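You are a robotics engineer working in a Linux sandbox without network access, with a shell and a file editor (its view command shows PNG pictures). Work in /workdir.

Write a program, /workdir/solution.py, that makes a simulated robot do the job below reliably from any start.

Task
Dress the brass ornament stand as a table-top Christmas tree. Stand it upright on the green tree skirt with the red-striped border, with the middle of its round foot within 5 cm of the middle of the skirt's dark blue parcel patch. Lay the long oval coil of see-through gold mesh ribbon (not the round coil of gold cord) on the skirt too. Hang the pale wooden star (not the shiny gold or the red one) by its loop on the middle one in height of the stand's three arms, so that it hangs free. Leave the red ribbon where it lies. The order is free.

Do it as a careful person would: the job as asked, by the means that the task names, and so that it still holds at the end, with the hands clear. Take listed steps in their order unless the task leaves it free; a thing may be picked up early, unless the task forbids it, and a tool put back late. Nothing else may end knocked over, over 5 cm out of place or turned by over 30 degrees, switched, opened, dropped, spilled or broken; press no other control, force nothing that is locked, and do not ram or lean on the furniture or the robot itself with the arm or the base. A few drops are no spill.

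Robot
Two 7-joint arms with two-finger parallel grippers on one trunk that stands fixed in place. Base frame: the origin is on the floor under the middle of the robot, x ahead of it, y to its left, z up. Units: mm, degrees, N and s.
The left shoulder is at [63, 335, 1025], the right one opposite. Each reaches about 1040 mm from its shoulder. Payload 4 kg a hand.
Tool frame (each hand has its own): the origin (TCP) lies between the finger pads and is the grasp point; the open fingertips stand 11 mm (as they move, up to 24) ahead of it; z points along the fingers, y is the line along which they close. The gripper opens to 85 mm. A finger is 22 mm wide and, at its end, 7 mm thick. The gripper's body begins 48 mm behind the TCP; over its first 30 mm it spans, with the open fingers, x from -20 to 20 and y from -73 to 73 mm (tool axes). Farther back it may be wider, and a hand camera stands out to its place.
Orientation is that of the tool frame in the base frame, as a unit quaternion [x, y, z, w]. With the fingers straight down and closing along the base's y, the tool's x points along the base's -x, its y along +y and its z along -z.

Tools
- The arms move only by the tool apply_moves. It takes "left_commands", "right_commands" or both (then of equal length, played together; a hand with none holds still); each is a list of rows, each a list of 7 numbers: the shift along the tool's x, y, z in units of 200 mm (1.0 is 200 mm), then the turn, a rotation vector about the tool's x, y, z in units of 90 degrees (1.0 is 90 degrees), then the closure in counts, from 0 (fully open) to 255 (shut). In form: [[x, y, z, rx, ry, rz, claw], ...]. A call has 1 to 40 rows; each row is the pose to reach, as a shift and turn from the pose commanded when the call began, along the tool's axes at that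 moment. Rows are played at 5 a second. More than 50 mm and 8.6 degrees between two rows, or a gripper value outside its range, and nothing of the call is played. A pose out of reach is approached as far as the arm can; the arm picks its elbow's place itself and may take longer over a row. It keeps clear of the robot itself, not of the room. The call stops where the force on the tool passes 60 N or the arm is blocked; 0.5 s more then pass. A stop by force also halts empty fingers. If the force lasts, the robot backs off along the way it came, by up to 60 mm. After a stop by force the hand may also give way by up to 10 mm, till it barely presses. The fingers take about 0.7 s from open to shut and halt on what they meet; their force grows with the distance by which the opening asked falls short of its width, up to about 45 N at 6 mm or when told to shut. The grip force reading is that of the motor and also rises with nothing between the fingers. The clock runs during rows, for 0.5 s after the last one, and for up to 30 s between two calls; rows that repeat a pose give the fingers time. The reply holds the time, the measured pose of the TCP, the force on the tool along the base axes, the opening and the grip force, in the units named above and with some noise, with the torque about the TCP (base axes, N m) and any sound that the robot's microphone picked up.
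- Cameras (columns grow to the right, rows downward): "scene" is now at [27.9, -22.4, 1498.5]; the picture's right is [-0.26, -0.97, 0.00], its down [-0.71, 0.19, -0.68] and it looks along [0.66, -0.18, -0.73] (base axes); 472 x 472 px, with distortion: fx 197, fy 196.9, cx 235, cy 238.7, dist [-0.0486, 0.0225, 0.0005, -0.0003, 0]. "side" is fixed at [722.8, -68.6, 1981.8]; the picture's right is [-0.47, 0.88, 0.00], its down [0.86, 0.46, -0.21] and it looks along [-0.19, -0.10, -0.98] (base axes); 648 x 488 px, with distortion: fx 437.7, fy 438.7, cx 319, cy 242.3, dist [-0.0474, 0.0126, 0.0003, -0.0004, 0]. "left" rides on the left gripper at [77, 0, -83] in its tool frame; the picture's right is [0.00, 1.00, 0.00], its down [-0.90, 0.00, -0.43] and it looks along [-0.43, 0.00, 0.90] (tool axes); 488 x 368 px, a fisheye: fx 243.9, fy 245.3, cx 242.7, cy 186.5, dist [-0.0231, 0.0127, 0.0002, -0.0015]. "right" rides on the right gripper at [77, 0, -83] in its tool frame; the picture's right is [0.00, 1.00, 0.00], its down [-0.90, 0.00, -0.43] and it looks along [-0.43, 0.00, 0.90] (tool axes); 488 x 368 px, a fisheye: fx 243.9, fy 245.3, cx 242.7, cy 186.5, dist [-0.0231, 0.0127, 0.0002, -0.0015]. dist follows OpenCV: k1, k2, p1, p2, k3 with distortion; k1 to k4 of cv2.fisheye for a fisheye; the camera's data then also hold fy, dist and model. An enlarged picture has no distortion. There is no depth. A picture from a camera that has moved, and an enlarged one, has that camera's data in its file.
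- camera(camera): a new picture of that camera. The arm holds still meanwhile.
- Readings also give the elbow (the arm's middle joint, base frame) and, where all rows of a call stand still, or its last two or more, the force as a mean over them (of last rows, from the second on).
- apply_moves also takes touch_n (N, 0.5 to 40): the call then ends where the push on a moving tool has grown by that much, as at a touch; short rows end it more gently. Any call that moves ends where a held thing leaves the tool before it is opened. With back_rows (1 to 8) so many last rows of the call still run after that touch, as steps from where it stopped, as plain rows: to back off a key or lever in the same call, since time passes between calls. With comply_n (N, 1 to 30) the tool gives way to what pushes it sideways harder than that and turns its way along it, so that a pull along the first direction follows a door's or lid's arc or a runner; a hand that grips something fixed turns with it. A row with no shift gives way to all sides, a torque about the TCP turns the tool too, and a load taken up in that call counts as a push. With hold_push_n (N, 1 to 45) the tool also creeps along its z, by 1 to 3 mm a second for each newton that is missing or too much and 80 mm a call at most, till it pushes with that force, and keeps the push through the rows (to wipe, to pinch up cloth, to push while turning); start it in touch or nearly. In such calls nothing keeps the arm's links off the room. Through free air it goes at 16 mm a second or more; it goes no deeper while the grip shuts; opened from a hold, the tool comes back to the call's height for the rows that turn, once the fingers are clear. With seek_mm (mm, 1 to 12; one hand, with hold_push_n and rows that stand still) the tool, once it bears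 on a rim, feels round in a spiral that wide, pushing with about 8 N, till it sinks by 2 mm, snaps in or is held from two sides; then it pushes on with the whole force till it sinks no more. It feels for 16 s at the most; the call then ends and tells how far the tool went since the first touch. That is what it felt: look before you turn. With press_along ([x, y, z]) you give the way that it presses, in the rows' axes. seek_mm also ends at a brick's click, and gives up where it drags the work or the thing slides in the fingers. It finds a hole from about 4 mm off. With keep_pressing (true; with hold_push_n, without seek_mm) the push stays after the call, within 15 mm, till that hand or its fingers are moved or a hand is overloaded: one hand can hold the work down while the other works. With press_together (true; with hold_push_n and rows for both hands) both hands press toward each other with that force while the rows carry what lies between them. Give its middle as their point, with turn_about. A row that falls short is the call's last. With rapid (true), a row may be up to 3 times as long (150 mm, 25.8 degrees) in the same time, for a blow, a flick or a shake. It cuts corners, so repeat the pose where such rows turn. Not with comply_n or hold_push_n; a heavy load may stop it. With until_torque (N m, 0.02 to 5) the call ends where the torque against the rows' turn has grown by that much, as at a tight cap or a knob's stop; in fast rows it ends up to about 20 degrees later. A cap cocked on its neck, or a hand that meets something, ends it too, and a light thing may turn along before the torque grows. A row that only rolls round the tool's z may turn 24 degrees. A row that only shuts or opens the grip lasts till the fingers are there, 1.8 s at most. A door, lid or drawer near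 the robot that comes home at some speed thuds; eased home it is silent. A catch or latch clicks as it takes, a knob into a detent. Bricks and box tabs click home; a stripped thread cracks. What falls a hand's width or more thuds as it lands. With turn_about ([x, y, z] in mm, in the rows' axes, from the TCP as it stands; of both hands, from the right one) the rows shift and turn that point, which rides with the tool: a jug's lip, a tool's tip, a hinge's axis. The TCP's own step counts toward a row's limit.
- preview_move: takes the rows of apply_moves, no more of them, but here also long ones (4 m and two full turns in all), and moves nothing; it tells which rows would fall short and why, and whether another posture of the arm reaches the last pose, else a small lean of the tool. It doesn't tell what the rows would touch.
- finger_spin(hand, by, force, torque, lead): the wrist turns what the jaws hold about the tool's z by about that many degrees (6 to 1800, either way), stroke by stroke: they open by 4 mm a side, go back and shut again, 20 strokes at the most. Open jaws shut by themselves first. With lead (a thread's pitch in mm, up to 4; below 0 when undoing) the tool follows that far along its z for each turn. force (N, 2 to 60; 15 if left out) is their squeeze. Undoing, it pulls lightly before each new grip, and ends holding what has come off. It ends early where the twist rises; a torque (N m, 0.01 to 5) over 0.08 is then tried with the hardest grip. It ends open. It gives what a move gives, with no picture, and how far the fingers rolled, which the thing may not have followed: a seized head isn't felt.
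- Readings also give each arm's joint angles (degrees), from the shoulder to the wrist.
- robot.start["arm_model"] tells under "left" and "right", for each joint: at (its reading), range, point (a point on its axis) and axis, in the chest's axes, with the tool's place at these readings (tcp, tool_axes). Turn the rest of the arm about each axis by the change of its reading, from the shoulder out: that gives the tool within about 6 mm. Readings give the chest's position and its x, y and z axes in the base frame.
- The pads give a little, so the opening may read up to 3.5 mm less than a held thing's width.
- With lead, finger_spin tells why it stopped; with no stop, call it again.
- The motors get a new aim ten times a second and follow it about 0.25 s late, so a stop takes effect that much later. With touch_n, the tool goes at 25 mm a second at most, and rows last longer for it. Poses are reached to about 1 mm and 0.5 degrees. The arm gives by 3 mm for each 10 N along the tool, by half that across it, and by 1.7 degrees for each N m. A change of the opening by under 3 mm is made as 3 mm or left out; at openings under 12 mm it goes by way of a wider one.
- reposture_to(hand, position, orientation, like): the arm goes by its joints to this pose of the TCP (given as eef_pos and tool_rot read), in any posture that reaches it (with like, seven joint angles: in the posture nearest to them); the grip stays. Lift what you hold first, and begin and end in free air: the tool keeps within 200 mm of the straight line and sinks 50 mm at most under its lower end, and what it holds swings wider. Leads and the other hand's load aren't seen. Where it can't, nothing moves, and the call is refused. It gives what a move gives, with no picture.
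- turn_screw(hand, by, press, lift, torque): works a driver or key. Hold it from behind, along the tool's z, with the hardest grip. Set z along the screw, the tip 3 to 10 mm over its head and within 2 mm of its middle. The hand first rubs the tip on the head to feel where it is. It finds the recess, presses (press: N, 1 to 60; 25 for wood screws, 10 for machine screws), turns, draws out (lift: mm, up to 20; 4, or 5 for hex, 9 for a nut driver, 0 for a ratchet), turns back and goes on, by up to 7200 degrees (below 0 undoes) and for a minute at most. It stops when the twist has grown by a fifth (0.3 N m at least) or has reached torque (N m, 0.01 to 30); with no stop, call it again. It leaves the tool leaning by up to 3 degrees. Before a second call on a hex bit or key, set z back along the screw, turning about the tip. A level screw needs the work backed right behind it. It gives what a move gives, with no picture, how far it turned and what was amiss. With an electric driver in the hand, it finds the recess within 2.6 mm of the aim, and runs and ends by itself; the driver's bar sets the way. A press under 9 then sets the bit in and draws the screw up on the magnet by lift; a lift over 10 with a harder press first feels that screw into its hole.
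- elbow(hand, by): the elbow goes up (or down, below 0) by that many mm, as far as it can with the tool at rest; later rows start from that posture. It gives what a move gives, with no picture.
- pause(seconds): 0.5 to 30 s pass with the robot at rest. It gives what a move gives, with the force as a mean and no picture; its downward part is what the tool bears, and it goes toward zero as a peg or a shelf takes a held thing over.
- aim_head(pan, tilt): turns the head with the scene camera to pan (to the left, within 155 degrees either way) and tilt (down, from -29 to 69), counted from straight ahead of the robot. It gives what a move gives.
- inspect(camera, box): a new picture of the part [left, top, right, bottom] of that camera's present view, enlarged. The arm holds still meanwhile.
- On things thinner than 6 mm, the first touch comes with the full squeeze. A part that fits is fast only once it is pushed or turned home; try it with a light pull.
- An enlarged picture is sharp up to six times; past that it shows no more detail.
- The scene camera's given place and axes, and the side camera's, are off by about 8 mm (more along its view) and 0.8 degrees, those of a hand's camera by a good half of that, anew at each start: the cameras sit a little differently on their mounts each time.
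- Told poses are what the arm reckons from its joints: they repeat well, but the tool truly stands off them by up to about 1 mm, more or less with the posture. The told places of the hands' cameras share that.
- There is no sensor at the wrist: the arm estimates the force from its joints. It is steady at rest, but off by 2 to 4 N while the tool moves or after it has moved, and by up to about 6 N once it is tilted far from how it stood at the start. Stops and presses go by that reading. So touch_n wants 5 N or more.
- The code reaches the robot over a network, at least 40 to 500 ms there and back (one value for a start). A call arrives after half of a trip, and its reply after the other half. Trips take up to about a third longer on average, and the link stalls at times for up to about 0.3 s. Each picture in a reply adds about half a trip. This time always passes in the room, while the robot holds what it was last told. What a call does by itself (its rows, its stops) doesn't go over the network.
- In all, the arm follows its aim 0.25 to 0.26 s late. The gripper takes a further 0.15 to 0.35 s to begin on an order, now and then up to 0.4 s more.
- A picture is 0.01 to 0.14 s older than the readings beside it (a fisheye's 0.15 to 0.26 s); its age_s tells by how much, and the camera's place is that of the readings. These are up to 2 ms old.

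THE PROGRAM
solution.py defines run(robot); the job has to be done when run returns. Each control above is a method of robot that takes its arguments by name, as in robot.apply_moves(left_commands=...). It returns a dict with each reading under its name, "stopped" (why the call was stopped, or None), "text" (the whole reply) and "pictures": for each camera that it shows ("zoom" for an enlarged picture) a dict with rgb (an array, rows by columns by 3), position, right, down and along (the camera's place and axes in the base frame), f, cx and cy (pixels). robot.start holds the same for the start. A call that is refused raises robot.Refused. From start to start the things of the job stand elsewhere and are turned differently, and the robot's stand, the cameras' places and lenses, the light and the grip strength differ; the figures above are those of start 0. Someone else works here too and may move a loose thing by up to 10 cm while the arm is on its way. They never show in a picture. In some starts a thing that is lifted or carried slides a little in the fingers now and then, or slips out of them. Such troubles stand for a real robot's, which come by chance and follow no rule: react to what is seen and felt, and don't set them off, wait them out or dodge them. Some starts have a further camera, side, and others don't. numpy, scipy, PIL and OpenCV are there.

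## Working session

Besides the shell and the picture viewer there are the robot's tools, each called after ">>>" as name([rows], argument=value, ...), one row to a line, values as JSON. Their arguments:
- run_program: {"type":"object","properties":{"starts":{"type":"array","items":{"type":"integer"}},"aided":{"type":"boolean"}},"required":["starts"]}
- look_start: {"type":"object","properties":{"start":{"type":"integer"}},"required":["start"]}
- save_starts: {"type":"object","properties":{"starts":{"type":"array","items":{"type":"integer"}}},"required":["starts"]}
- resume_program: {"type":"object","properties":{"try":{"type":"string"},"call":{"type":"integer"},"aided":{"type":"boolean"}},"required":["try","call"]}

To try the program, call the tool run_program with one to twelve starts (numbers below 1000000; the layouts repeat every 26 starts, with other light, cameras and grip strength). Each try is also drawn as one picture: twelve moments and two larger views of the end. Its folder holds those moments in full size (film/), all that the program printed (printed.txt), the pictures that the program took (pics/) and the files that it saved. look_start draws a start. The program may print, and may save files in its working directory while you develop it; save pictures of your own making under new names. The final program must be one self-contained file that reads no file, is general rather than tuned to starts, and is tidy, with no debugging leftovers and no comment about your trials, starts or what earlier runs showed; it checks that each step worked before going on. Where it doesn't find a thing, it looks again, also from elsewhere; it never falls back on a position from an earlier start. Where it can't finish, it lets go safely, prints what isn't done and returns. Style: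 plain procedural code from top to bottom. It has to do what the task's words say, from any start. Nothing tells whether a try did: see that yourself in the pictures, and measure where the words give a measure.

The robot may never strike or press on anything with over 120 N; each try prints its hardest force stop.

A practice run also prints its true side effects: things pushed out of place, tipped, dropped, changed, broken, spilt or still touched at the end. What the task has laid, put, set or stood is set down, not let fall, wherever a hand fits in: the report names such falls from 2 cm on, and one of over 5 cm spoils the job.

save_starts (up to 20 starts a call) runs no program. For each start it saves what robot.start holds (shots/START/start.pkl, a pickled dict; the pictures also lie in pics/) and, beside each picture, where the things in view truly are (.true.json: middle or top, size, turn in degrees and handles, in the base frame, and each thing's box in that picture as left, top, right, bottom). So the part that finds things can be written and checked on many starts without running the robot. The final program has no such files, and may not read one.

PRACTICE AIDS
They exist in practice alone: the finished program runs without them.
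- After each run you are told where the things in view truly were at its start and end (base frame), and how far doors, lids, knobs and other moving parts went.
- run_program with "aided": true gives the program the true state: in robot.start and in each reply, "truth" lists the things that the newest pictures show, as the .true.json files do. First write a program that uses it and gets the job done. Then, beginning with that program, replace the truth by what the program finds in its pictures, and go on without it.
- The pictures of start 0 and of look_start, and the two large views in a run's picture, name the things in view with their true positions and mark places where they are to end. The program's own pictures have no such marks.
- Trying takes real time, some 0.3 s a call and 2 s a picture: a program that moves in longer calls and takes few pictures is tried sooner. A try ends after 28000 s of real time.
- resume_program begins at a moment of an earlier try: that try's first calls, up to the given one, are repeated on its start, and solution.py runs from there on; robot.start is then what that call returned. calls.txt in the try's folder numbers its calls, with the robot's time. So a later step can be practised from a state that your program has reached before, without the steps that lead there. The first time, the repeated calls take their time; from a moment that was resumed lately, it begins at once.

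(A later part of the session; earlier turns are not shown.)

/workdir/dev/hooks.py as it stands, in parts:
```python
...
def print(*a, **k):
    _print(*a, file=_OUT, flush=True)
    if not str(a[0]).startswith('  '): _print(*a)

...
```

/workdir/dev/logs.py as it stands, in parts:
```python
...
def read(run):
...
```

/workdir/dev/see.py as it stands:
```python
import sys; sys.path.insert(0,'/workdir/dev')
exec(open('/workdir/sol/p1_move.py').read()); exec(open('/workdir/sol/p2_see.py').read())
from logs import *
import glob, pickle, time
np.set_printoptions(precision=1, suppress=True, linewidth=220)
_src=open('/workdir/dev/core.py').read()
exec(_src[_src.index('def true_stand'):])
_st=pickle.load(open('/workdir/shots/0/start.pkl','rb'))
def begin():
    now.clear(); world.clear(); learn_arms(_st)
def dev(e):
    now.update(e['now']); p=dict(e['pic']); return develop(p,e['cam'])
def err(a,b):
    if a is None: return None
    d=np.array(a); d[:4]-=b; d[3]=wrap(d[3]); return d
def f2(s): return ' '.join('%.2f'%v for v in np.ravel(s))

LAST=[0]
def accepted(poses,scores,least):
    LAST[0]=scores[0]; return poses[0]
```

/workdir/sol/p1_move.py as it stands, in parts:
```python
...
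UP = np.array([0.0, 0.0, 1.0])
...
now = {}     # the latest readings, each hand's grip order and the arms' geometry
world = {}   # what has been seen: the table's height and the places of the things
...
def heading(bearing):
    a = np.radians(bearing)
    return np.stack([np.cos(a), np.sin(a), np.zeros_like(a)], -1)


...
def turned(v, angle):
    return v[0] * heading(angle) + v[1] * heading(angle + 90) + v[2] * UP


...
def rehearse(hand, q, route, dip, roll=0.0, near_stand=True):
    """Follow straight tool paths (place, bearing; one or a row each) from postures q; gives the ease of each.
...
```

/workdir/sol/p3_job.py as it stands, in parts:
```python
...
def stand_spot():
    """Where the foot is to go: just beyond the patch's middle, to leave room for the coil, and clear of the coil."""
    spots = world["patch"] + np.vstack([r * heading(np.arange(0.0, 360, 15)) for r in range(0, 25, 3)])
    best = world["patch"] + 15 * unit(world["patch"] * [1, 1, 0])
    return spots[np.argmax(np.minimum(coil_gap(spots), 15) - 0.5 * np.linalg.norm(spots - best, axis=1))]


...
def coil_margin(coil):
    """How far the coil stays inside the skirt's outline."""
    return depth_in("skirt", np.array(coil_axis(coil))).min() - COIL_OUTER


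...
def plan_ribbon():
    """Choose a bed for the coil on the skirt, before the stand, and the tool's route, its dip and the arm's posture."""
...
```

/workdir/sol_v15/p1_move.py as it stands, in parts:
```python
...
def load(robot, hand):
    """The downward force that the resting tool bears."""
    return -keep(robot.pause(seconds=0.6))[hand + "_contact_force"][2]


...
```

```bash
cd /workdir; cat sol/p3_job.py
```

```text
# ---------------------------------------------------------------- looking round

# For each thing: its finder, the height of its middle, the radius to enlarge, and the camera's distance and dips.
SIGHTS = {"stand": (find_stand, 170, 270, 480, (30, 40, 50)), "coil": (find_coil, 30, 0, 450, (35, 45)),
          "star": (find_star, 0, 130, 260, (60, 75, 90))}


def snap(robot, hand, around=None, radius=0.0):
    """A hand's picture, and with it an enlarged one of the ball round a point if that gains detail."""
    pictures = [develop(keep(robot.camera(camera=hand))["pictures"][hand], hand)]
    if radius:
        whole = pictures[0]
        half = whole["f"] * np.arctan2(radius, np.linalg.norm(around - whole["position"]))
        box = np.clip(project(whole, around) + [[-half], [half]], 0, np.array(whole["rgb"].shape[1::-1]) - 1).astype(int)
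        if half < 150 and min(box[1] - box[0]) > 1.2 * half:
            pictures.append(develop(keep(robot.inspect(camera=hand, box=box.ravel().tolist()))["pictures"]["zoom"], hand))
    return pictures


def viewpoints(target, bearings, dips, distance):
    """Tool poses from which the hand's camera sees a point from a distance, clear of the fingers."""
    bearings, dips = grid(bearings, dips).T
    rots = aim(bearings, dips)
    return target - distance * aim(bearings, dips + 14)[:, :, 2] - rots @ CAMERA_AT, rots


def tool_bearing(hand):
    return bearing_of(tool_pose(hand)[1][:, 1]) + 90


def park(robot, hand):
    """Take a hand out of the way; from there the left one's camera sees the patch and the table beyond it."""
    if hand == "right":
        return go_to(robot, hand, shoulder(hand) + [250, -250, 180], aim(-25.0, 70.0))
    return go_to(robot, hand, *viewpoints(world["patch"] + 170 * UP, (-70, -62, -55), (8, 15), 600))


def survey_from(robot, hand, inward):
    """A picture of the table from high up, so far from the hand's shoulder toward the other."""
    place = shoulder(hand) + [330, -inward * np.sign(shoulder(hand)[1]), 215]
    go_to(robot, hand, np.tile(place, (3, 1)), aim(np.zeros(3), np.array([50.0, 55, 60])))
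    return snap(robot, hand)


def survey(robot):
    """Raise the hands and find the table, the skirt and, where they show, the other things."""
    world["table"], pictures = shoulder("left")[2] + 130, []   # until the table is seen, the hands keep high
    for hand in ("right", "left"):
        shift_by(robot, hand, max(shoulder(hand)[2] + 200 - tool_pose(hand)[0][2], 1) * UP)
    for spread in (0, 60, -60):
        for hand, inward in (("right", -80), ("left", -30), ("left", 170), ("right", 120)):
            pictures += survey_from(robot, hand, inward + spread)
        if find_skirt(pictures):
            world.update({name: sight[0](pictures) for name, sight in SIGHTS.items()})
            return True
    return False


def apart(a, b):
    """How far two poses differ, in mm and degrees; a half turn does not count, as the coil looks the same after one."""
    return np.inf if a is None or b is None else np.linalg.norm(a[:2] - b[:2]) + abs(wrap(2 * (a[3] - b[3]))) / 2


def note(name, found):
    """Keep a thing's pose if it was found; gives how far that is from its last pose."""
    last, world[name] = world[name], world[name] if found is None else found
    return apart(last, found)


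def glance(robot, hand, name):
    """Look for a thing round its last place from where the hand is; gives how far off that place it is."""
    finder, middle, radius, _, _ = SIGHTS[name]
    return note(name, finder(snap(robot, hand, world[name][:3] + middle * UP, radius), world[name]))


def locate(robot, hand, name):
    """Look at a thing from near by; if it is not there, look from another side and then over the whole table."""
    finder, middle, _, distance, dips = SIGHTS[name]
    tried = []
    for inward in (None, None, 150, None, -50, 330, None):
        if inward is not None:
            note(name, finder(survey_from(robot, hand, inward)))
        if world[name] is None:
            continue
        target = world[name][:3] + middle * UP
        bearings = bearing_of(target - shoulder(hand)) + np.arange(-90, 91, 15)
        if name == "coil":   # the mesh shows well only from across its length
            bearings = bearings[np.abs(wrap(2 * (bearings - world["coil"][3]))) > 100]
        others = [b for b in bearings if all(abs(wrap(b - t)) > 25 for t in tried[-2:])]
        go_to(robot, hand, *viewpoints(target, others or bearings, dips, distance))
        tried.append(tool_bearing(hand))
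        off = glance(robot, hand, name)
        if off < 40 or off < np.inf and glance(robot, hand, name) < 15:
            return True
    return False


# ---------------------------------------------------------------- the stand

POLE_GRIP, POLE_DIP, POLE_LIFT = 85.0, 22.0, 38.0     # where the hand takes the pole, its dip, and how far it lifts
HANG_DIP, HANG_START, HANG_REACH = 5.0, 150.0, 70.0   # the hand's dip, and the loop's first and last distance from the pole
ARM_BEARINGS = np.arange(250.0, 291, 5)               # with the middle arm to the right, no arm is in the ribbon's way


def hang_pose(stand, reach, loop=HELD_LOOP):
    """The tool pose that puts the held loop round the middle arm's line, so far from the pole."""
    rot = aim(stand[..., 3] + 180, HANG_DIP, -HELD_TURN)
    centre = stand[..., :3] + (MIDDLE_ARM + ARM_TIP[1] / 2) * UP + reach * heading(stand[..., 3])
    return centre - rot @ loop, rot


def hang_postures(stands):
    """Postures from which the star can be hung on these stands: which stand, and with what ease."""
    q, index = postures("right", *hang_pose(stands, HANG_START))
    route = [(hang_pose(stands[index], r)[0], stands[index, 3] + 180) for r in (HANG_START, HANG_REACH, HANG_START + 30)]
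    return q, index, rehearse("right", q, route, HANG_DIP, -HELD_TURN)


def coil_gap(places):
    """The room between the coil and the stand's foot, were the foot at these places."""
    if world["coil"] is None:
        return np.full(np.shape(places)[:-1], 999.0)
    return coil_distance(world["coil"], places) - FOOT_RADIUS


def stand_spot():
    """Where the foot is to go: just beyond the patch's middle, to leave room for the coil, and clear of the coil."""
    spots = world["patch"] + np.vstack([r * heading(np.arange(0.0, 360, 15)) for r in range(0, 25, 3)])
    best = world["patch"] + 15 * unit(world["patch"] * [1, 1, 0])
    return spots[np.argmax(np.minimum(coil_gap(spots), 15) - 0.5 * np.linalg.norm(spots - best, axis=1))]


def stand_is_placed():
    return world["stand"] is not None and np.linalg.norm(world["stand"][:2] - world["patch"][:2]) < 32


def stand_is_turned():
    return np.abs(wrap(world["stand"][3] - ARM_BEARINGS)).min() < 3 and hang_postures(world["stand"][None])[2].max(initial=0) > 12


def stand_route(foot, spot, takes, leaves):
    """The tool's places and bearings, for rows of bearings."""
    grip = POLE_GRIP * UP + 0 * heading(takes)
    return [(foot + grip - 150 * aim(takes, 10.0)[..., 2], takes), (foot + grip, takes), (foot + grip + POLE_LIFT * UP, takes),
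            (np.r_[spot[:2], foot[2] + POLE_LIFT] + grip, leaves), (spot + grip, leaves),
            (spot + grip - 150 * aim(leaves, 10.0)[..., 2], leaves)]


def plan_stand(spot):
    """Choose the bearings along which the hand takes and leaves the stand, and the arm's first posture."""
    stand = world["stand"]
    _, index, ease = hang_postures(with_bearings(spot[None], ARM_BEARINGS))
    ease = np.array([ease[index == k].max(initial=0) for k in range(len(ARM_BEARINGS))])
    wanted = ARM_BEARINGS[ease >= min(25, ease.max())].mean()
    takes = bearing_of(stand[:3] - shoulder("right")) + np.arange(-70.0, 71, 10)
    takes = takes[np.abs(wrap(takes + 180 - stand[3] - STAND_ARMS[0][0])) > 55]   # not under the lowest arm
    q, index = postures("right", stand_route(stand[:3], spot, takes, takes)[0][0], aim(takes, POLE_DIP), each=10)
    leaves = bearing_of(spot - shoulder("right")) + np.arange(-60.0, 61, 10)
    free = clearance("right", q) > 8 if len(q) else np.zeros(0, bool)
    if not free.any():
        return None
    q, takes, leaves = np.repeat(q[free], 13, axis=0), np.repeat(takes[index[free]], 13), np.tile(leaves, free.sum())
    leaves += (wanted - stand[3] - leaves + takes + 5) % 10 - 5
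    ease, miss = rehearse("right", q, stand_route(stand[:3], spot, takes, leaves), POLE_DIP), np.abs(wrap(stand[3] + leaves - takes - wanted))
    merit = (np.minimum(ease, 22) - 0.35 * miss - 20 * (miss > 11) - 100 * (ease < 6)
             - 0.02 * np.abs(leaves - takes) - 0.02 * np.abs(q - joints("right")).sum(1))
    best = np.argmax(merit)
    return (takes[best], leaves[best], q[best]) if ease[best] >= 6 else None


def holds_pole():
    return 6 < now["right_opening"] < 20


def take_pole(robot, bearing):
    """Close in on the pole in two steps, looking before each, and grip it."""
    for back, allowed, speed, touch in ((70, 30, 80, None), (0, 15, 35, 8)):
        if note("stand", find_post(snap(robot, "right"), world["stand"])) > allowed:
            return False
        place = world["stand"][:3] + POLE_GRIP * UP - back * aim(bearing, 10.0)[:, 2]
        if not move(robot, "right", place, aim(bearing, POLE_DIP), speed, touch):
            return False
    set_grip(robot, "right", SHUT)
    return holds_pole()


def sight_sag(robot, turn, default):
    """How much lower than at a fresh grip the held stand hangs, to the left hand's camera."""
    expected = np.r_[tool_pose("right")[0] - POLE_GRIP * UP, tool_bearing("right") + turn]
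    found = find_held_stand(snap(robot, "left", expected[:3] + 150 * UP, 240), expected)
    return default if found is None else expected[2] - found[2]


def guide_stand(robot, lift, over, turn):
    """Lift the stand and carry it in short legs. Where the pole has slid, rise by as much before going on; gives the slide."""
    start, end = np.r_[lift], np.r_[over]
    legs = int(max(np.linalg.norm(end[:3] - start[:3]) / 35, abs(end[3] - start[3]) / 25)) + 1
    zero, slide = sight_sag(robot, turn, 0.0), 0.0
    for stop in np.linspace(start, end, legs + 1):
        for _ in range(2 * TRIES):
            if not (move(robot, "right", stop[:3] + slide * UP, aim(stop[3], POLE_DIP), speed=70) and holds_pole()):
                return slide
            last, slide = slide, max(sight_sag(robot, turn, zero + slide) - zero, 0)
            if slide < last + 6:
                break
    return slide


def carry_stand(robot):
    """Take the stand by its pole and stand it on the patch; the hand ends open and drawn back."""
    spot = stand_spot()
    plan = plan_stand(spot)
    if plan is None or not travel(robot, "right", plan[2]):
        return
    take, leave, _ = plan
    if take_pole(robot, take):
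        turn = world["stand"][3] - take
        slide = guide_stand(robot, *stand_route(world["stand"][:3], spot, take, leave)[2:4], turn)
        if holds_pole():
            shift_by(robot, "right", -(POLE_LIFT + 25) * UP, speed=15, touch=7)
        world["stand"] = np.r_[tool_pose("right")[0][:2], spot[2], tool_bearing("right") + turn]
        set_grip(robot, "right", OPEN)
        if slide > 15:
            move(robot, "right", world["stand"][:3] + POLE_GRIP * UP, speed=40, touch=7)
    set_grip(robot, "right", OPEN)
    back = 150 - np.linalg.norm((world["stand"][:3] - tool_pose("right")[0])[:2])
    shift_by(robot, "right", -max(back, 1) * aim(tool_bearing("right"), 10.0)[:, 2], speed=90)


def place_stand(robot, dressed=False):
    for attempt in range(TRIES + 1):
        if not locate(robot, "right", "stand"):
            return False
        if stand_is_placed() and (dressed or stand_is_turned()) or attempt == TRIES:
            return stand_is_placed()
        carry_stand(robot)


# ---------------------------------------------------------------- the star

# The ways to take the star between a point and the opposite side, as the hand's turn and dip; the first suits hanging.
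GRASPS = [(turn, dip) for dip in (90.0, 65.0, 45.0) for turn in (HELD_TURN, -18.0, 54.0, -54.0, 126.0, -126.0, 162.0, -162.0)]


def grasp_pose(star, grasp, back):
    """The tool pose so far back from where the open fingertips reach the star's underside."""
    (turn, dip), axes = grasp, axes_of(star)
    rot = aim(turn, dip)
    middle = (STAR_POINT - STAR_POINT * np.cos(np.pi / 5)) / 2 * np.cos(np.radians(5 * turn - 90)) * heading(turn - 90)
    return star[:3] + axes @ (middle + (11 * rot[2, 0] - FINGERTIP * rot[2, 2]) * UP - back * rot[:, 2]), axes @ rot


def choose_grasp(failed):
    """The grasp with room for the hand that has failed least, the plainest first."""
    q, index = postures("right", *zip(*(grasp_pose(world["star"], grasp, 30) for grasp in GRASPS)), each=12)
    if not len(q):
        return GRASPS[0]
    failures = np.array([sum(1 + (other == grasp) for other in failed if (other[0] - grasp[0]) % 180 == 0) for grasp in GRASPS])
    room = np.minimum(clearance("right", q), 4) + np.minimum(slack("right", q), 15)
    return GRASPS[index[np.argmax(room - 0.3 * index - 3 * (index > 0) - 6 * failures[index])]]


def pick_star(robot, failed):
    """Take the lying star and lift it; gives the grasp if it is held. Grasps that do not take are added to failed."""
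    grasp = choose_grasp(failed)
    if not go_to(robot, "right", *grasp_pose(world["star"], grasp, 120)):
        failed.append(grasp)
        return None
    ready = all(glance(robot, "right", "star") < allowed and move(robot, "right", *grasp_pose(world["star"], grasp, back), 80, touch)
                for back, allowed, touch in ((45, 40, None), (25, 12, 7)))
    failed.append(grasp)
    ground, rot = grasp_pose(world["star"], grasp, 0)
    if ready:
        move(robot, "right", ground + 15 * rot[:, 2], speed=12, touch=6)
    if ready and (ground - tool_pose("right")[0]) @ rot[:, 2] < 6:
        shift_by(robot, "right", -4.5 * rot[:, 2], speed=30)   # the fingertips come forward as they close
        set_grip(robot, "right", SHUT)
        if holds_star():
            failed.clear()
    else:
        grasp = None
    move(robot, "right", ground - 100 * rot[:, 2], speed=70)
    return grasp if holds_star() else None


def put_star_down(robot, grasp, place):
    """Lay the held star flat at a free place on the table."""
    poses = [grasp_pose(np.r_[place + 80 * UP, bearing, 0, 0], grasp, 0) for bearing in range(0, 360, 30)]
    go_to(robot, "right", *map(np.array, zip(*poses)), carrying=True)
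    height = tool_pose("right")[0][2]
    if holds_star():
        shift_by(robot, "right", (world["table"] - height) * UP, speed=25, touch=6)
    set_grip(robot, "right", OPEN)
    world["star"] = np.r_[tool_pose("right")[0][:2], world["table"], tool_bearing("right") - grasp[0], 0, 0]
    move(robot, "right", np.r_[tool_pose("right")[0][:2], height + 1], speed=80)


def sight_loop(robot, near):
    """Pictures through the held star's loop, and the loop's middle in the tool frame."""
    tcp, rot = tool_pose("right")
    pictures = snap(robot, "right", tcp + rot @ (HELD_LOOP + [-15, -5, 0]), 60)
    return pictures, find_held_loop(pictures, near) if holds_star() else None


def thread_loop(robot, wary):
    """From in front of the middle arm, pass the loop over it; gives the loop's height above the arm if it is on."""
    pictures, loop = sight_loop(robot, HELD_LOOP)
    if loop is None or note("stand", find_arms(pictures, world["stand"])) == np.inf and wary:
        return None
    stand = world["stand"]
    for reach, touch in ((ARM_TIP[0] + 18, None), (HANG_REACH, 6)):
        glide(robot, "right", [hang_pose(stand, max(reach, ARM_TIP[0] + 14), loop), hang_pose(stand, reach, loop)], 40, touch)
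        _, loop = sight_loop(robot, loop)
        if loop is None:
            return None
    tcp, rot = tool_pose("right")
    offset = tcp + rot @ loop - stand[:3] - MIDDLE_ARM * UP
    out, across = offset @ heading(stand[3]), offset @ heading(stand[3] + 90)
    return offset[2] if np.hypot(across, offset[2]) < LOOP_ROOM + 2 and out < ARM_LENGTH - 10 else None


def thread_star(robot, wary):
    """Bring the held star's loop onto the middle arm, lower it, let go and draw back; tells whether it was let go there."""
    q, _, ease = hang_postures(world["stand"][None])
    if not travel(robot, "right", q, np.where(ease > 5, comfort("right", q) + 0.5 * np.minimum(ease, 20), -np.inf), True):
        return False
    for _ in range(3):
        start, height = tool_pose("right")[0], thread_loop(robot, wary)
        out = heading(world["stand"][3])
        if height is not None:
            shift_by(robot, "right", -max(height + LOOP_ROOM - 2, 0.5) * UP, speed=20)
            set_grip(robot, "right", OPEN)
            shift_by(robot, "right", (HANG_START + 30 - HANG_REACH) * out, speed=60)
            return True
        if not holds_star():
            break
        shift_by(robot, "right", ((start - tool_pose("right")[0]) @ out + 3) * out, speed=30, touch=7)
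    return False


def star_hangs(robot):
    """Look for the star under the middle arm, from where the hand is and then from either side."""
    stand = world["stand"]
    middle = stand[:3] + (MIDDLE_ARM - LOOP_AT) * UP + HANG_REACH * heading(stand[3])
    for side in (0, 1, -1):
        if side:
            go_to(robot, "right", *viewpoints(middle, stand[3] + 180 + side * np.array([10, 25, 40]), (5, 20), 300))
        if find_hung_star(snap(robot, "right", middle, 110), stand) is not None:
            return True
    return False


def hang_star(robot):
    failed, home, wary = [], None, True
    for _ in range(3 * TRIES):
        if not locate(robot, "right", "star"):
            return star_hangs(robot)
        home = world["star"][:3] if home is None else home
        grasp = pick_star(robot, failed)
        if grasp is None:
            set_grip(robot, "right", OPEN)
            continue
        let_go = grasp == GRASPS[0] and thread_star(robot, wary)
        place, expected = tool_pose("right")[0], world["stand"]
        if holds_star():
            put_star_down(robot, grasp, home)
            if grasp == GRASPS[0] and place_stand(robot):
                wary = apart(expected, world["stand"]) > 20
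            continue
        if not let_go:
            set_grip(robot, "right", OPEN)
        out = np.linalg.norm(place[:2] - expected[:2])
        if out < HANG_START:
            shift_by(robot, "right", (HANG_START + 30 - out) * heading(expected[3]), speed=60)
        if out < HANG_START + 50 and star_hangs(robot):
            return True
        world["star"] = np.r_[place[:2], world["table"], 0, 0, 0]
    return False


# ---------------------------------------------------------------- the ribbon

def coil_margin(coil):
    """How far the coil stays inside the skirt's outline."""
    return depth_in("skirt", np.array(coil_axis(coil))).min() - COIL_OUTER


def tree_place():
    return world["stand"][:3] if stand_is_placed() else world["patch"]


def ribbon_is_laid():
    return coil_margin(world["coil"]) > -20 and coil_gap(tree_place()) > -20


def pinch_point(coil):
    """A point on the coil's left wall that takes in all its turns."""
    return coil[:3] + 50 * heading(coil[3]) + 43 * heading(coil[3] + 90) + 38 * UP


def ribbon_route(coil, bed):
    """The tool's places and bearings round the stand. The lifted coil droops, so it is drawn upright as it comes down."""
    take, leave, left, pivot = pinch_point(coil), pinch_point(bed), heading(bed[3] + 90), tree_place()
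    first, last = (turned(place - pivot, -pose[3]) for place, pose in ((take + 140 * UP, coil), (leave + 135 * UP, bed)))
    swing = [(pivot + turned(offset, bearing), bearing)
             for offset, bearing in zip(np.linspace(first, last, 5), np.linspace(coil[3], bed[3], 5))]
    return [(take + 90 * UP, coil[3]), (take, coil[3]), *swing,
            (leave + 80 * UP - 50 * left, bed[3]), (leave, bed[3]), (leave + 120 * UP, bed[3])]


def plan_ribbon():
    """Choose a bed for the coil on the skirt, before the stand, and the tool's route, its dip and the arm's posture."""
    coil, plans = world["coil"].copy(), []
    coil[3] += 180 * ((tree_place() - coil[:3]) @ heading(coil[3] + 90) > 0)   # so that the stand is on its right
    coil[3] = 115 + wrap(coil[3] - 115)
    for bearing in np.arange(100.0, 131, 5):
        beside = np.r_[tree_place()[:2], world["patch"][2]] + (FOOT_RADIUS + COIL_OUTER + 14) * heading(bearing + 90)
        bed = max((np.r_[beside + t * heading(bearing), bearing] for t in range(-150, 150, 5)), key=coil_margin)
        route = ribbon_route(coil, bed)
        for dip in (65.0, 75.0, 85.0):
            q, _ = postures("left", route[0][0], aim(coil[3], dip))
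            ease = rehearse("left", q, route, dip, near_stand=False)
            merit = np.minimum(ease, 25) - 0.03 * np.abs(q - joints("left")).sum(1) - 0.05 * np.abs(q[:, 2])
            merit += 0.7 * min(coil_margin(bed), 22) - 0.5 * abs(bearing - 115) - 0.2 * abs(dip - 75)
            plans += [(merit[k], route, dip, q[k]) for k in np.flatnonzero(ease > 5)]
    return max(plans, key=lambda plan: plan[0])[1:] if plans else None


def holds_ribbon():
    return now["left_opening"] > 1


def carry_ribbon(robot, wary):
    """Pinch the coil's wall and lay the coil on its bed; the hand ends open and above the table."""
    plan = plan_ribbon()
    if plan is None or not travel(robot, "left", plan[2]):
        return
    route, dip, _ = plan
    if wary and scores_of(snap(robot, "left"), coil_evidence, world["coil"][None], 5)[0] < -1:
        return
    _, take, lift, *swing, low, leave, away = [(p, aim(b, dip)) for p, b in route]
    if move(robot, "left", *take, speed=60, touch=12):
        set_grip(robot, "left", SHUT)
        for poses, speed in (([lift], 60), (swing, 110), ([low, leave], 55)):
            if not (holds_ribbon() and glide(robot, "left", poses, speed)):
                break
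        place, bearing = tool_pose("left")[0], tool_bearing("left")
        if holds_ribbon() and place[2] > leave[0][2] + 8:
            move(robot, "left", np.r_[place[:2], leave[0][2]], speed=40, touch=8)
        world["coil"] = np.r_[(place - pinch_point(np.r_[0, 0, 0, bearing]))[:2], world["patch"][2], bearing]
        set_grip(robot, "left", 80)
    move(robot, "left", np.r_[tool_pose("left")[0][:2], away[0][2]], speed=80)
    set_grip(robot, "left", OPEN)


def lay_ribbon(robot):
    for attempt in range(TRIES + 1):
        expected = world["coil"]
        if not locate(robot, "left", "coil"):
            return False
        if ribbon_is_laid() or attempt == TRIES:
            return ribbon_is_laid()
        carry_ribbon(robot, wary=attempt == 0 or apart(expected, world["coil"]) > 30)


# ---------------------------------------------------------------- the job

def run(robot):
    now.clear()
    world.clear()
    keep(robot.start)
    learn_arms(robot.start)
    now["left grip"] = now["right grip"] = OPEN
    if not survey(robot):
        print("Nothing is done: the skirt's parcel patch was not found.")
        return
    park(robot, "left")
    hung = False
    for _ in range(2):   # the second round checks that all still holds, and mends what does not
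        stood = place_stand(robot, hung)
        hung = world["stand"] is not None and (hung and star_hangs(robot) or hang_star(robot))
        park(robot, "right")
        laid = lay_ribbon(robot)
        park(robot, "left")
    for done, step in ((stood, "the stand is not on the patch"), (laid, "the mesh ribbon is not on the skirt"),
                       (hung, "the wooden star does not hang on the middle arm")):
        if not done:
            print("Not done:", step)
```

```bash
cd /workdir; cat dev/hooks.py; echo ------; cat dev/hooks2.py; echo ------; cat dev/exp2.py; echo ------; cat dev/x4.py; echo -----; cat dev/rep.py
```

```text
# ======================= development hooks =======================
import traceback as _tb, pickle as _pickle, time as _time
np.set_printoptions(precision=1, suppress=True, linewidth=200)
_LOG = []
_OUT = open('trace.txt', 'w'); _print = print
def print(*a, **k):
    _print(*a, file=_OUT, flush=True)
    if not str(a[0]).startswith('  '): _print(*a)

_TRUE = {}
class _Spy:
    def __init__(self, robot):
        self._r = robot; self.Refused = robot.Refused; self.start = robot.start; self.n = 0
        self._truth(robot.start)
    def _truth(self, r):
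        for t in r.get('truth', []) or []:
            old = _TRUE.get(t['name'])
            if old and 'centre' in t and t['name'] in ('brass ornament stand', 'wooden star ornament', 'gold wired mesh ribbon', 'tree skirt') and np.linalg.norm(np.array(old['centre']) - t['centre']) > 3:
                print('      ## TRUE', self.n, t['name'], old['centre'], '->', t['centre'], t.get('yaw'), t.get('tilt'))
            _TRUE[t['name']] = t
    def __getattr__(self, name):
        f = getattr(self._r, name)
        def call(**kw):
            try:
                r = f(**kw)
            except self._r.Refused as e:
                print('   REFUSED', name, e); raise
            self.n += 1
            self._truth(r)
            hand = kw.get('hand') or ('left' if 'left_commands' in kw else 'right' if 'right_commands' in kw else None)
            if hand and name != 'preview_move':
                extra = [l for l in r['text'].split('\n') if l.split(':')[0] not in r and 'allow a turn' not in l]
                print('   #%d t%.0f %s %s p%s q%s F%s o%.1f/%.0f %s %s' % (self.n, r['t'], name[:6], hand[0], np.round(r[hand + '_eef_pos']).astype(int).tolist(), np.round(r[hand + '_joint angles']).astype(int).tolist(), r[hand + '_contact_force'], r[hand + '_opening'], r[hand + '_grip_force'], r['stopped'] or '', ' | '.join(extra)[:200]))
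            if r.get('pictures'):
                pic = dict(list(r['pictures'].values())[0])
                pic['rgb'] = cv2.imencode('.png', pic['rgb'])[1]
                _LOG.append(dict(n=self.n, tag=[f.name for f in _tb.extract_stack()[3:-1] if f.name not in ('run','_run_code','_run_module_code','run_path','<module>')], kw=kw, pic=pic, truth={k: v for k, v in _TRUE.items()}, seen=[t['name'] for t in r.get('truth', []) or []],
                                 now={k: v for k, v in now.items() if k.startswith(('left_', 'right_'))}, world={k: (np.copy(v) if v is not None else None) for k, v in world.items()}))
            return r
        return call
_run = run
def run(robot):
    t0 = _time.process_time()
    try:
        _run(_Spy(robot))
    finally:
        _pickle.dump(_LOG, open('log.pkl', 'wb'))
        print('cpu %.0f s' % (_time.process_time() - t0))
------

# ---- wrap finders and steps for the trace
def _true(name):
    try:
        if name == 'stand':
            st = _TRUE['brass ornament stand']
            return np.array([*(np.array(st['centre']) + 17.5 * heading(st['yaw']))[:2], st['foot_top_z'][0], wrap(st['yaw'] + 115)])
        if name == 'star':
            t = _TRUE['wooden star ornament']; b = wrap(t['yaw'] + 90)
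            return np.r_[np.array(t['centre']) * [1, 1, 0] + t['foot_top_z'][0] * UP - 23 * heading(b), b]
        t = _TRUE['gold wired mesh ribbon']; c = np.array(t['corners'])[:, :2]
        v = np.linalg.svd(c - c.mean(0))[2][0]
        return np.r_[t['centre'][:2], t['foot_top_z'][0], bearing_of(v * np.sign(v[0]))]
    except KeyError:
        return None
_accepted = accepted
def accepted(poses, scores, least):
    f = _tb.extract_stack()[-2].name
    name = {'find_coil': 'coil', 'find_star': 'star', 'find_post': 'stand', 'find_stand': 'stand', 'find_arms': 'stand', 'find_held_stand': 'stand'}.get(f)
    t = _true(name) if name else None
    e = ''
    if t is not None:
        e = poses[0][:4] - t; e[3] = wrap(e[3])
    print('    @', f, poses[0], '%.2f' % scores[0], 'ok' if scores[0] >= least else 'REJECTED', 'err', e)
    return _accepted(poses, scores, least)
def _wrap_step(name):
    f = globals()[name]
    def g(*a, **k):
        print('  >', name, *[x for x in a[1:] if isinstance(x, (str, bool, tuple, list))], k or '')
        r = f(*a, **k)
        print('  <', name, r, 't%.0f' % now['t'])
        return r
    globals()[name] = g
for _n in ('survey', 'locate', 'carry_ribbon', 'lay_ribbon', 'carry_stand', 'place_stand', 'pick_star', 'put_star_down', 'thread_loop', 'thread_star', 'star_hangs', 'hang_star'):
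    _wrap_step(_n)
_scores_of = scores_of
def scores_of(pictures, evidence, poses, blur=0.0):
    s = _scores_of(pictures, evidence, poses, blur)
    if _tb.extract_stack()[-2].name == 'carry_ribbon': print('    @ coil check %.2f' % s[0])
    return s
_survey = survey
def survey(robot):
    r = _survey(robot)
    if r: print('  table %.1f patch' % world['table'], world['patch'], 'true', np.array(_TRUE['tree skirt']['centre'][:2]) + [-34, 84] if 'tree skirt' in _TRUE else '')
    return r

_sight_sag = sight_sag
def sight_sag(robot, turn, default):
    s = _sight_sag(robot, turn, default); t = _true('stand')
    print('    @@ sag %.1f true %s' % (s, '' if t is None else '%.1f' % (tool_pose('right')[0][2] - POLE_GRIP - t[2])))
    return s
------
from PIL import Image
def run(robot):
    now.clear(); world.clear(); keep(robot.start)
    now["left grip"] = OPEN; now["right grip"] = OPEN
    ims = []
    def tell(tag):
        r = robot.inspect(camera='scene', box=[60, 170, 260, 370]); ims.append(Image.fromarray(r['pictures']['zoom']['rgb']).resize((350, 350)))
    def rot(b, lean): return Rotation.from_rotvec(-lean * heading(b), degrees=True).as_matrix() @ aim(b, DIP)
    p = np.array([758. + ALONG, 381 + SIDE, 760 + HEIGHT]); pivot = np.array([758., 163, 0]); B = 117.
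    leave = pivot + turned([ALONG - 25, 150 + SIDE, 770 + HEIGHT], B)
    move(robot, 'left', p + 90 * UP, rot(0., 0)); move(robot, 'left', p, speed=60); set_grip(robot, 'left', SHUT)
    move(robot, 'left', p + LIFT * UP, rot(0., LEAN), speed=60); tell('lift')
    first, last = p + LIFT * UP - pivot, turned(leave + (LIFT - 5) * UP - pivot, -B)
    glide(robot, 'left', [(pivot + turned(first + t * (last - first), B * t), rot(B * t, LEAN)) for t in (.25, .5, .75, 1)], speed=SPEED); tell('over')
    glide(robot, 'left', [(leave + 80 * UP - IN * heading(B + 90), rot(B, LEAN / 2)), (leave, rot(B, 0))], speed=55)
    set_grip(robot, 'left', 80); shift_by(robot, 'left', 120 * UP); shift_by(robot, 'left', np.array([0, 250., 100])); tell('end')
    m = Image.new('RGB', (1050, 350))
    for i, im in enumerate(ims): m.paste(im, (350 * i, 0))
    m.save('m.png')
------
exec(open('/workdir/dev/see.py').read()); exec(open('/workdir/sol/p3_job.py').read())
L=read('runs/014_start0'); begin()
i=[i for i,e in enumerate(L) if 'carry_ribbon' in e['tag']][0]
now.update(L[i-1]['now']); W=dict(L[i]['world']); W['table']=float(W['table'])
def pinch(c,along): return c[:3]+along*heading(c[3])+43*heading(c[3]+90)+38*UP
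def handgap(p,b,dip):
    c=p+HAND_BALLS[:,:3]@aim(b,dip).T
    return min((segment_distance(c,a[0],e[0])-r-HAND_BALLS[:,3]).min() for a,e,r in stand_rods(world['stand'][None]))
for dx,dy in ((0,0),(50,-100),(-50,0),(50,0),(-50,-100)):
    d=np.array([dx,dy,0.]); world.update(W); world['patch']=W['patch']+d; world['skirt']=W['skirt']+d[:2]; world['coil']=W['coil']+np.r_[d,0]
    coil=world['coil']; print('shift',dx,dy); P=world['patch']; world['stand']=np.r_[P,260.]
    for bearing in (110.,115,120,125,130,135,140):
        beside = P + (FOOT_RADIUS + COIL_OUTER + 16) * heading(bearing + 90)
        bed = max((np.r_[beside + t * heading(bearing), bearing] for t in range(-150, 200, 5)), key=coil_margin)
        out=[]
        for along in (50,0):
          o=[]
          for dip in (55.,65.,75.,85.):
            take,leave,left=pinch(coil,along),pinch(bed,along),heading(bed[3]+90)
            mids=[]
            for t in (.25,.5,.75):
                b=coil[3]+t*(bearing-coil[3]); mids.append((P*[1,1,0]+(take[2]+140)*UP+240*heading(b+90)+((1-t)*(take-P)@heading(coil[3])+t*(leave-P)@heading(bearing))*heading(b),b))
            route=[(take + 90 * UP, coil[3]), (take, coil[3]), (take + 140 * UP, coil[3]),*mids,(leave + 135 * UP - 60 * left, bed[3]), (leave + 80 * UP - 50 * left, bed[3]), (leave, bed[3]),(leave + 120 * UP, bed[3])]
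            q,_=postures('left',route[0][0],aim(coil[3],dip))
            o.append('%3d(%3d)'%(max(rehearse('left',q,route,dip,stand_margin=0).max(initial=-9),-9),min(handgap(p,b,dip) for p,b in route)))
          out.append(' '.join(o))
        print('  ',bearing,bed[:2]-d[:2],'margin %3.0f'%coil_margin(bed),' | '.join(out))
-----
import sys,re,numpy as np
for f in sys.argv[1:]:
    L=open(f+'/trace.txt').read().split('\n')
    cnt=lambda s: sum(s in l for l in L)
    low={}
    for l in L:
        m=re.match(r'\s+@ (\w+) \[.*?\] ([\d.-]+) ok',l)
        if m: low.setdefault(m[1][5:],[]).append(float(m[2]))
    print('==',f[5:],'rib',cnt('> carry_ribbon'),'stand',cnt('> carry_stand'),'pick',cnt('> pick_star'),'thread',cnt('> thread_loop'),'put',cnt('> put_star'),'rej',cnt('REJECTED'),
          ' '.join('%s %.2f'%(k,min(v[1:] if k in('star','stand','coil') and len(v)>1 else v)) for k,v in low.items()),*[l.strip()[7:] for l in L if 'coil check' in l][:1],*[l for l in L if 'ot done' in l or 'Nothing' in l])
    op={'l':85,'r':85}
    for i,l in enumerate(L):
        m=re.match(r'\s+#(\d+) t(\d+) (\S+) (\w) p(\[.*?\]) q(\[.*?\]) F(\[.*?\]) o([\d.]+)/(\d+) (.*)',l)
        if m:
            h=m[4]; o=float(m[8])
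            if m[10].strip() and 'as much as was asked' not in m[10]: print('    STOP',m[1],m[3],m[5],m[7],m[10][:130])
            elif op[h]<80 and o<80 and abs(o-op[h])>1.5 and not 57<o<60: print('    OPENING',m[1],'t',m[2],m[3],h,m[5],op[h],'->',o)
            op[h]=o
        elif 'REJECTED' in l: print('  ',l.strip()[:140])
```

```bash
cd /workdir; ls runs/022_start58 runs/022_start58/film; ls runs/018_start58; cat shots/0/*.true.json | head -150; ls shots/0
```

```text
runs/022_start58:
calls.txt
film
film.png
m.png
pics
printed.txt
solution.py

runs/022_start58/film:
00_0s.png
01_20s.png
02_46s.png
03_64s.png
04_83s.png
05_100s.png
06_119s.png
07_144s.png
08_171s.png
09_202s.png
10_241s.png
11_279s.png
calls.txt
film
film.png
log.pkl
pics
printed.txt
solution.py
trace.txt
pics
start.pklcat: 'shots/0/*.true.json': No such file or directory
```

View /workdir/runs/022_start58/film.png

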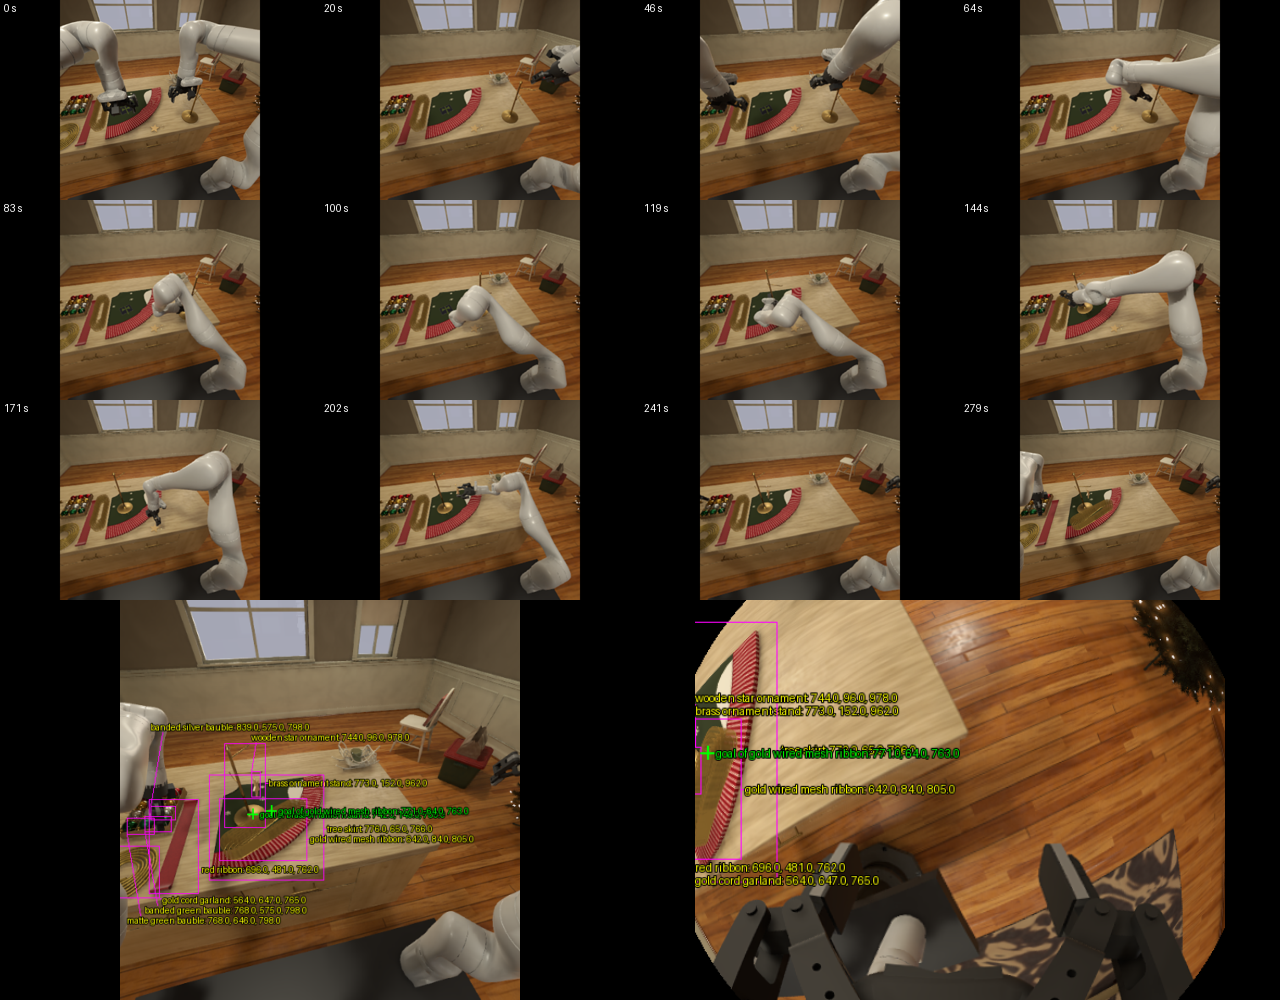

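```bash
cd /workdir; tail -3 runs/022_start58/solution.py; tail -1 runs/023_start58/solution.py; tail -1 runs/024_start58/solution.py; tail -1 runs/021_start58/solution.py; tail -1 runs/020_start58/solution.py; tail -1 runs/019_start58/solution.py; ls shots/0/pics; python3 -c "
import json
d=json.load(open('shots/0/pics/000_side.true.json'))
for t in (d if isinstance(d,list) else d.get('things',d)): print(t)
" | cut -c1-600
```

```text
    for i, im in enumerate(ims): m.paste(im, (350 * i, 0))
    m.save('m.png')
ALONG, SIDE, HEIGHT, DIP, LIFT, LEAN, SPEED, IN = 100, 46, 40, 70., 160, 0, 110, 30
ALONG, SIDE, HEIGHT, DIP, LIFT, LEAN, SPEED, IN = 50, 46, 40, 75., 160, -25, 110, 30
ALONG, SIDE, HEIGHT, DIP, LIFT, LEAN, SPEED, IN = 50, 48, 40, 75., 140, 0, 60, 30
    m.save('m.png')
    m.save('m.png')
STEPS = [(60, 135), (50, 80), (25, 40), (0, 0)]
000_left.json
000_left.png
000_left.true.json
000_right.json
000_right.png
000_right.true.json
000_scene.json
000_scene.png
000_scene.true.json
000_side.json
000_side.png
000_side.true.json
{'name': 'brass ornament stand', 'centre': [489.0, -442.0, 952.0], 'size': [185.0, 201.0, 385.0], 'yaw': -144.0, 'tilt': 0, 'foot_top_z': [760.0, 1145.0], 'box': [181, 137, 269, 221]}
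{'name': 'tree skirt', 'centre': [726.0, 65.0, 766.0], 'corners': [[579.0, -86.0, 762.0], [974.0, -250.0, 763.0], [895.0, 309.0, 762.0], [415.0, 310.0, 762.0]], 'top_z': 776.0, 'own_corners': [[579.0, -86.0, 771.0], [580.0, -86.0, 776.0], [579.0, -86.0, 762.0], [579.0, -86.0, 767.0]], 'lies_open': 0.26, 'box': [214, 275, 490, 476]}
{'name': 'gold wired mesh ribbon', 'centre': [708.0, 381.0, 792.0], 'corners': [[511.0, 349.0, 760.0], [893.0, 347.0, 760.0], [889.0, 428.0, 760.0], [515.0, 416.0, 760.0]], 'top_z': 823.0, 'own_corners': [[570.0, 375.0, 760.0], [570.0, 375.0, 823.0], [731.0, 442.0, 823.0], [731.0, 442.0, 760.0]], 'lies_open': 0.14, 'box': [427, 335, 522, 492]}
{'name': 'wooden star ornament', 'centre': [430.0, -103.0, 764.0], 'size': [80.0, 8.0, 114.0], 'yaw': 180.0, 'tilt': 90, 'foot_top_z': [760.0, 768.0], 'box': [336, 224, 376, 253]}
{'name': 'middle arm of the stand', 'top': [536.0, -486.0, 1022.0], 'size': [6.0, 60.0], 'yaw': 61.0}
```

```bash
cd /workdir; cat dev/see.py; python3 - <<'E'
import re
s=open('sol/p3_job.py').read()
s=s.replace("return coil[:3] + 50 * heading(coil[3]) + 43 * heading(coil[3] + 90) + 38 * UP","return coil[:3] + turned(PINCH_AT, coil[3])")
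s=s.replace('''# ---------------------------------------------------------------- the ribbon

''','''# ---------------------------------------------------------------- the ribbon

PINCH_AT = np.array([100.0, 46.0, 40.0])   # from the coil's middle: a place on its left wall that takes in all its turns
COIL_LIFT = 160.0


''')
s=s.replace('''    """A point on the coil's left wall that takes in all its turns."""\n''','')
s=s.replace("((take + 140 * UP, coil), (leave + 135 * UP, bed))","((take + COIL_LIFT * UP, coil), (leave + COIL_LIFT * UP, bed))")
s=s.replace("leave + 80 * UP - 50 * left","leave + 80 * UP - 30 * left")
s=s.replace("for dip in (65.0, 75.0, 85.0):","for dip in (50.0, 60.0, 70.0, 80.0):").replace("0.2 * abs(dip - 75)","0.2 * abs(dip - 70)")
open('sol/p3_job.py','w').write(s)
E
cat > dev/x5.py <<'E'
exec(open('/workdir/dev/see.py').read()); exec(open('/workdir/sol/p3_job.py').read())
L=read('runs/018_start58'); begin()
i=[i for i,e in enumerate(L) if 'carry_ribbon' in e['tag']][0]
now.update(L[i-1]['now']); W=dict(L[i]['world']); W['table']=float(W['table'])
print(W['patch'],W['coil'],W['stand'])
for dx,dy in ((0,0),(0,-50),(0,-100),(-50,0),(-50,-100),(-100,0),(-100,-50),(-100,-100)):
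    d=np.array([dx,dy,0.]); world.update(W); world['patch']=W['patch']+d; world['skirt']=W['skirt']+d[:2]; world['coil']=W['coil']+np.r_[d,0]
    world['stand']=np.r_[stand_spot(),270.]
    p=plan_ribbon()
    if p is None: print(dx,dy,'none'); continue
    route,dip,q=p
    ease=rehearse('left',q[None],route,dip,near_stand=False)
    leave,b=route[-2]; bed=np.r_[leave-turned(PINCH_AT,b),b]
    print(dx,dy,'dip',dip,'bearing',b,'ease',ease,'margin %.0f'%coil_margin(bed),'bed',bed[:2]-d[:2],'q',q)
E
python3 dev/x5.py
```

```text
import sys; sys.path.insert(0,'/workdir/dev')
exec(open('/workdir/sol/p1_move.py').read()); exec(open('/workdir/sol/p2_see.py').read())
from logs import *
import glob, pickle, time
np.set_printoptions(precision=1, suppress=True, linewidth=220)
_src=open('/workdir/dev/core.py').read()
exec(_src[_src.index('def true_stand'):])
_st=pickle.load(open('/workdir/shots/0/start.pkl','rb'))
def begin():
    now.clear(); world.clear(); learn_arms(_st)
def dev(e):
    now.update(e['now']); p=dict(e['pic']); return develop(p,e['cam'])
def err(a,b):
    if a is None: return None
    d=np.array(a); d[:4]-=b; d[3]=wrap(d[3]); return d
def f2(s): return ' '.join('%.2f'%v for v in np.ravel(s))

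LAST=[0]
def accepted(poses,scores,least):
    LAST[0]=scores[0]; return poses[0]
[745.  158.1 766.8] [755.  378.1 756.8   0. ] [758.1 162.8 770.  257.9]
0 0 dip 60.0 bearing 115.0 ease [17.6] margin 14 bed [623.1 103.9] q [-13.1  57.1 -12.1  52.5   8.4  41.3   4.3]
0 -50 dip 60.0 bearing 115.0 ease [11.4] margin 14 bed [623.1 103.9] q [-8.  56.1 -9.9 54.4  9.1 40.1 -0.8]
0 -100 dip 70.0 bearing 120.0 ease [5.2] margin 20 bed [629.2  88.4] q [ 2.  63.4  6.5 33.  -6.4 63.7  1.7]
-50 0 dip 70.0 bearing 120.0 ease [28.1] margin 21 bed [631.1  87.9] q [-8.3 54.9  0.5 51.5 -4.1 53.8 10.3]
-50 -100 dip 70.0 bearing 115.0 ease [24.1] margin 14 bed [621.5 104.6] q [-2.7 54.2 -7.8 53.7  8.3 52.5 -4.7]
-100 0 dip 70.0 bearing 120.0 ease [32.7] margin 21 bed [631.1  87.9] q [-10.   47.7  -1.6  67.   -2.7  45.6  10.7]
-100 -50 dip 70.0 bearing 120.0 ease [28.5] margin 21 bed [631.1  87.9] q [-4.1 46.8  0.6 68.6 -2.8 44.6  6.1]
-100 -100 dip 80.0 bearing 120.0 ease [28.9] margin 20 bed [629.2  88.4] q [ 2.6 53.4  5.7 52.1 -5.1 64.7  2.2]
```

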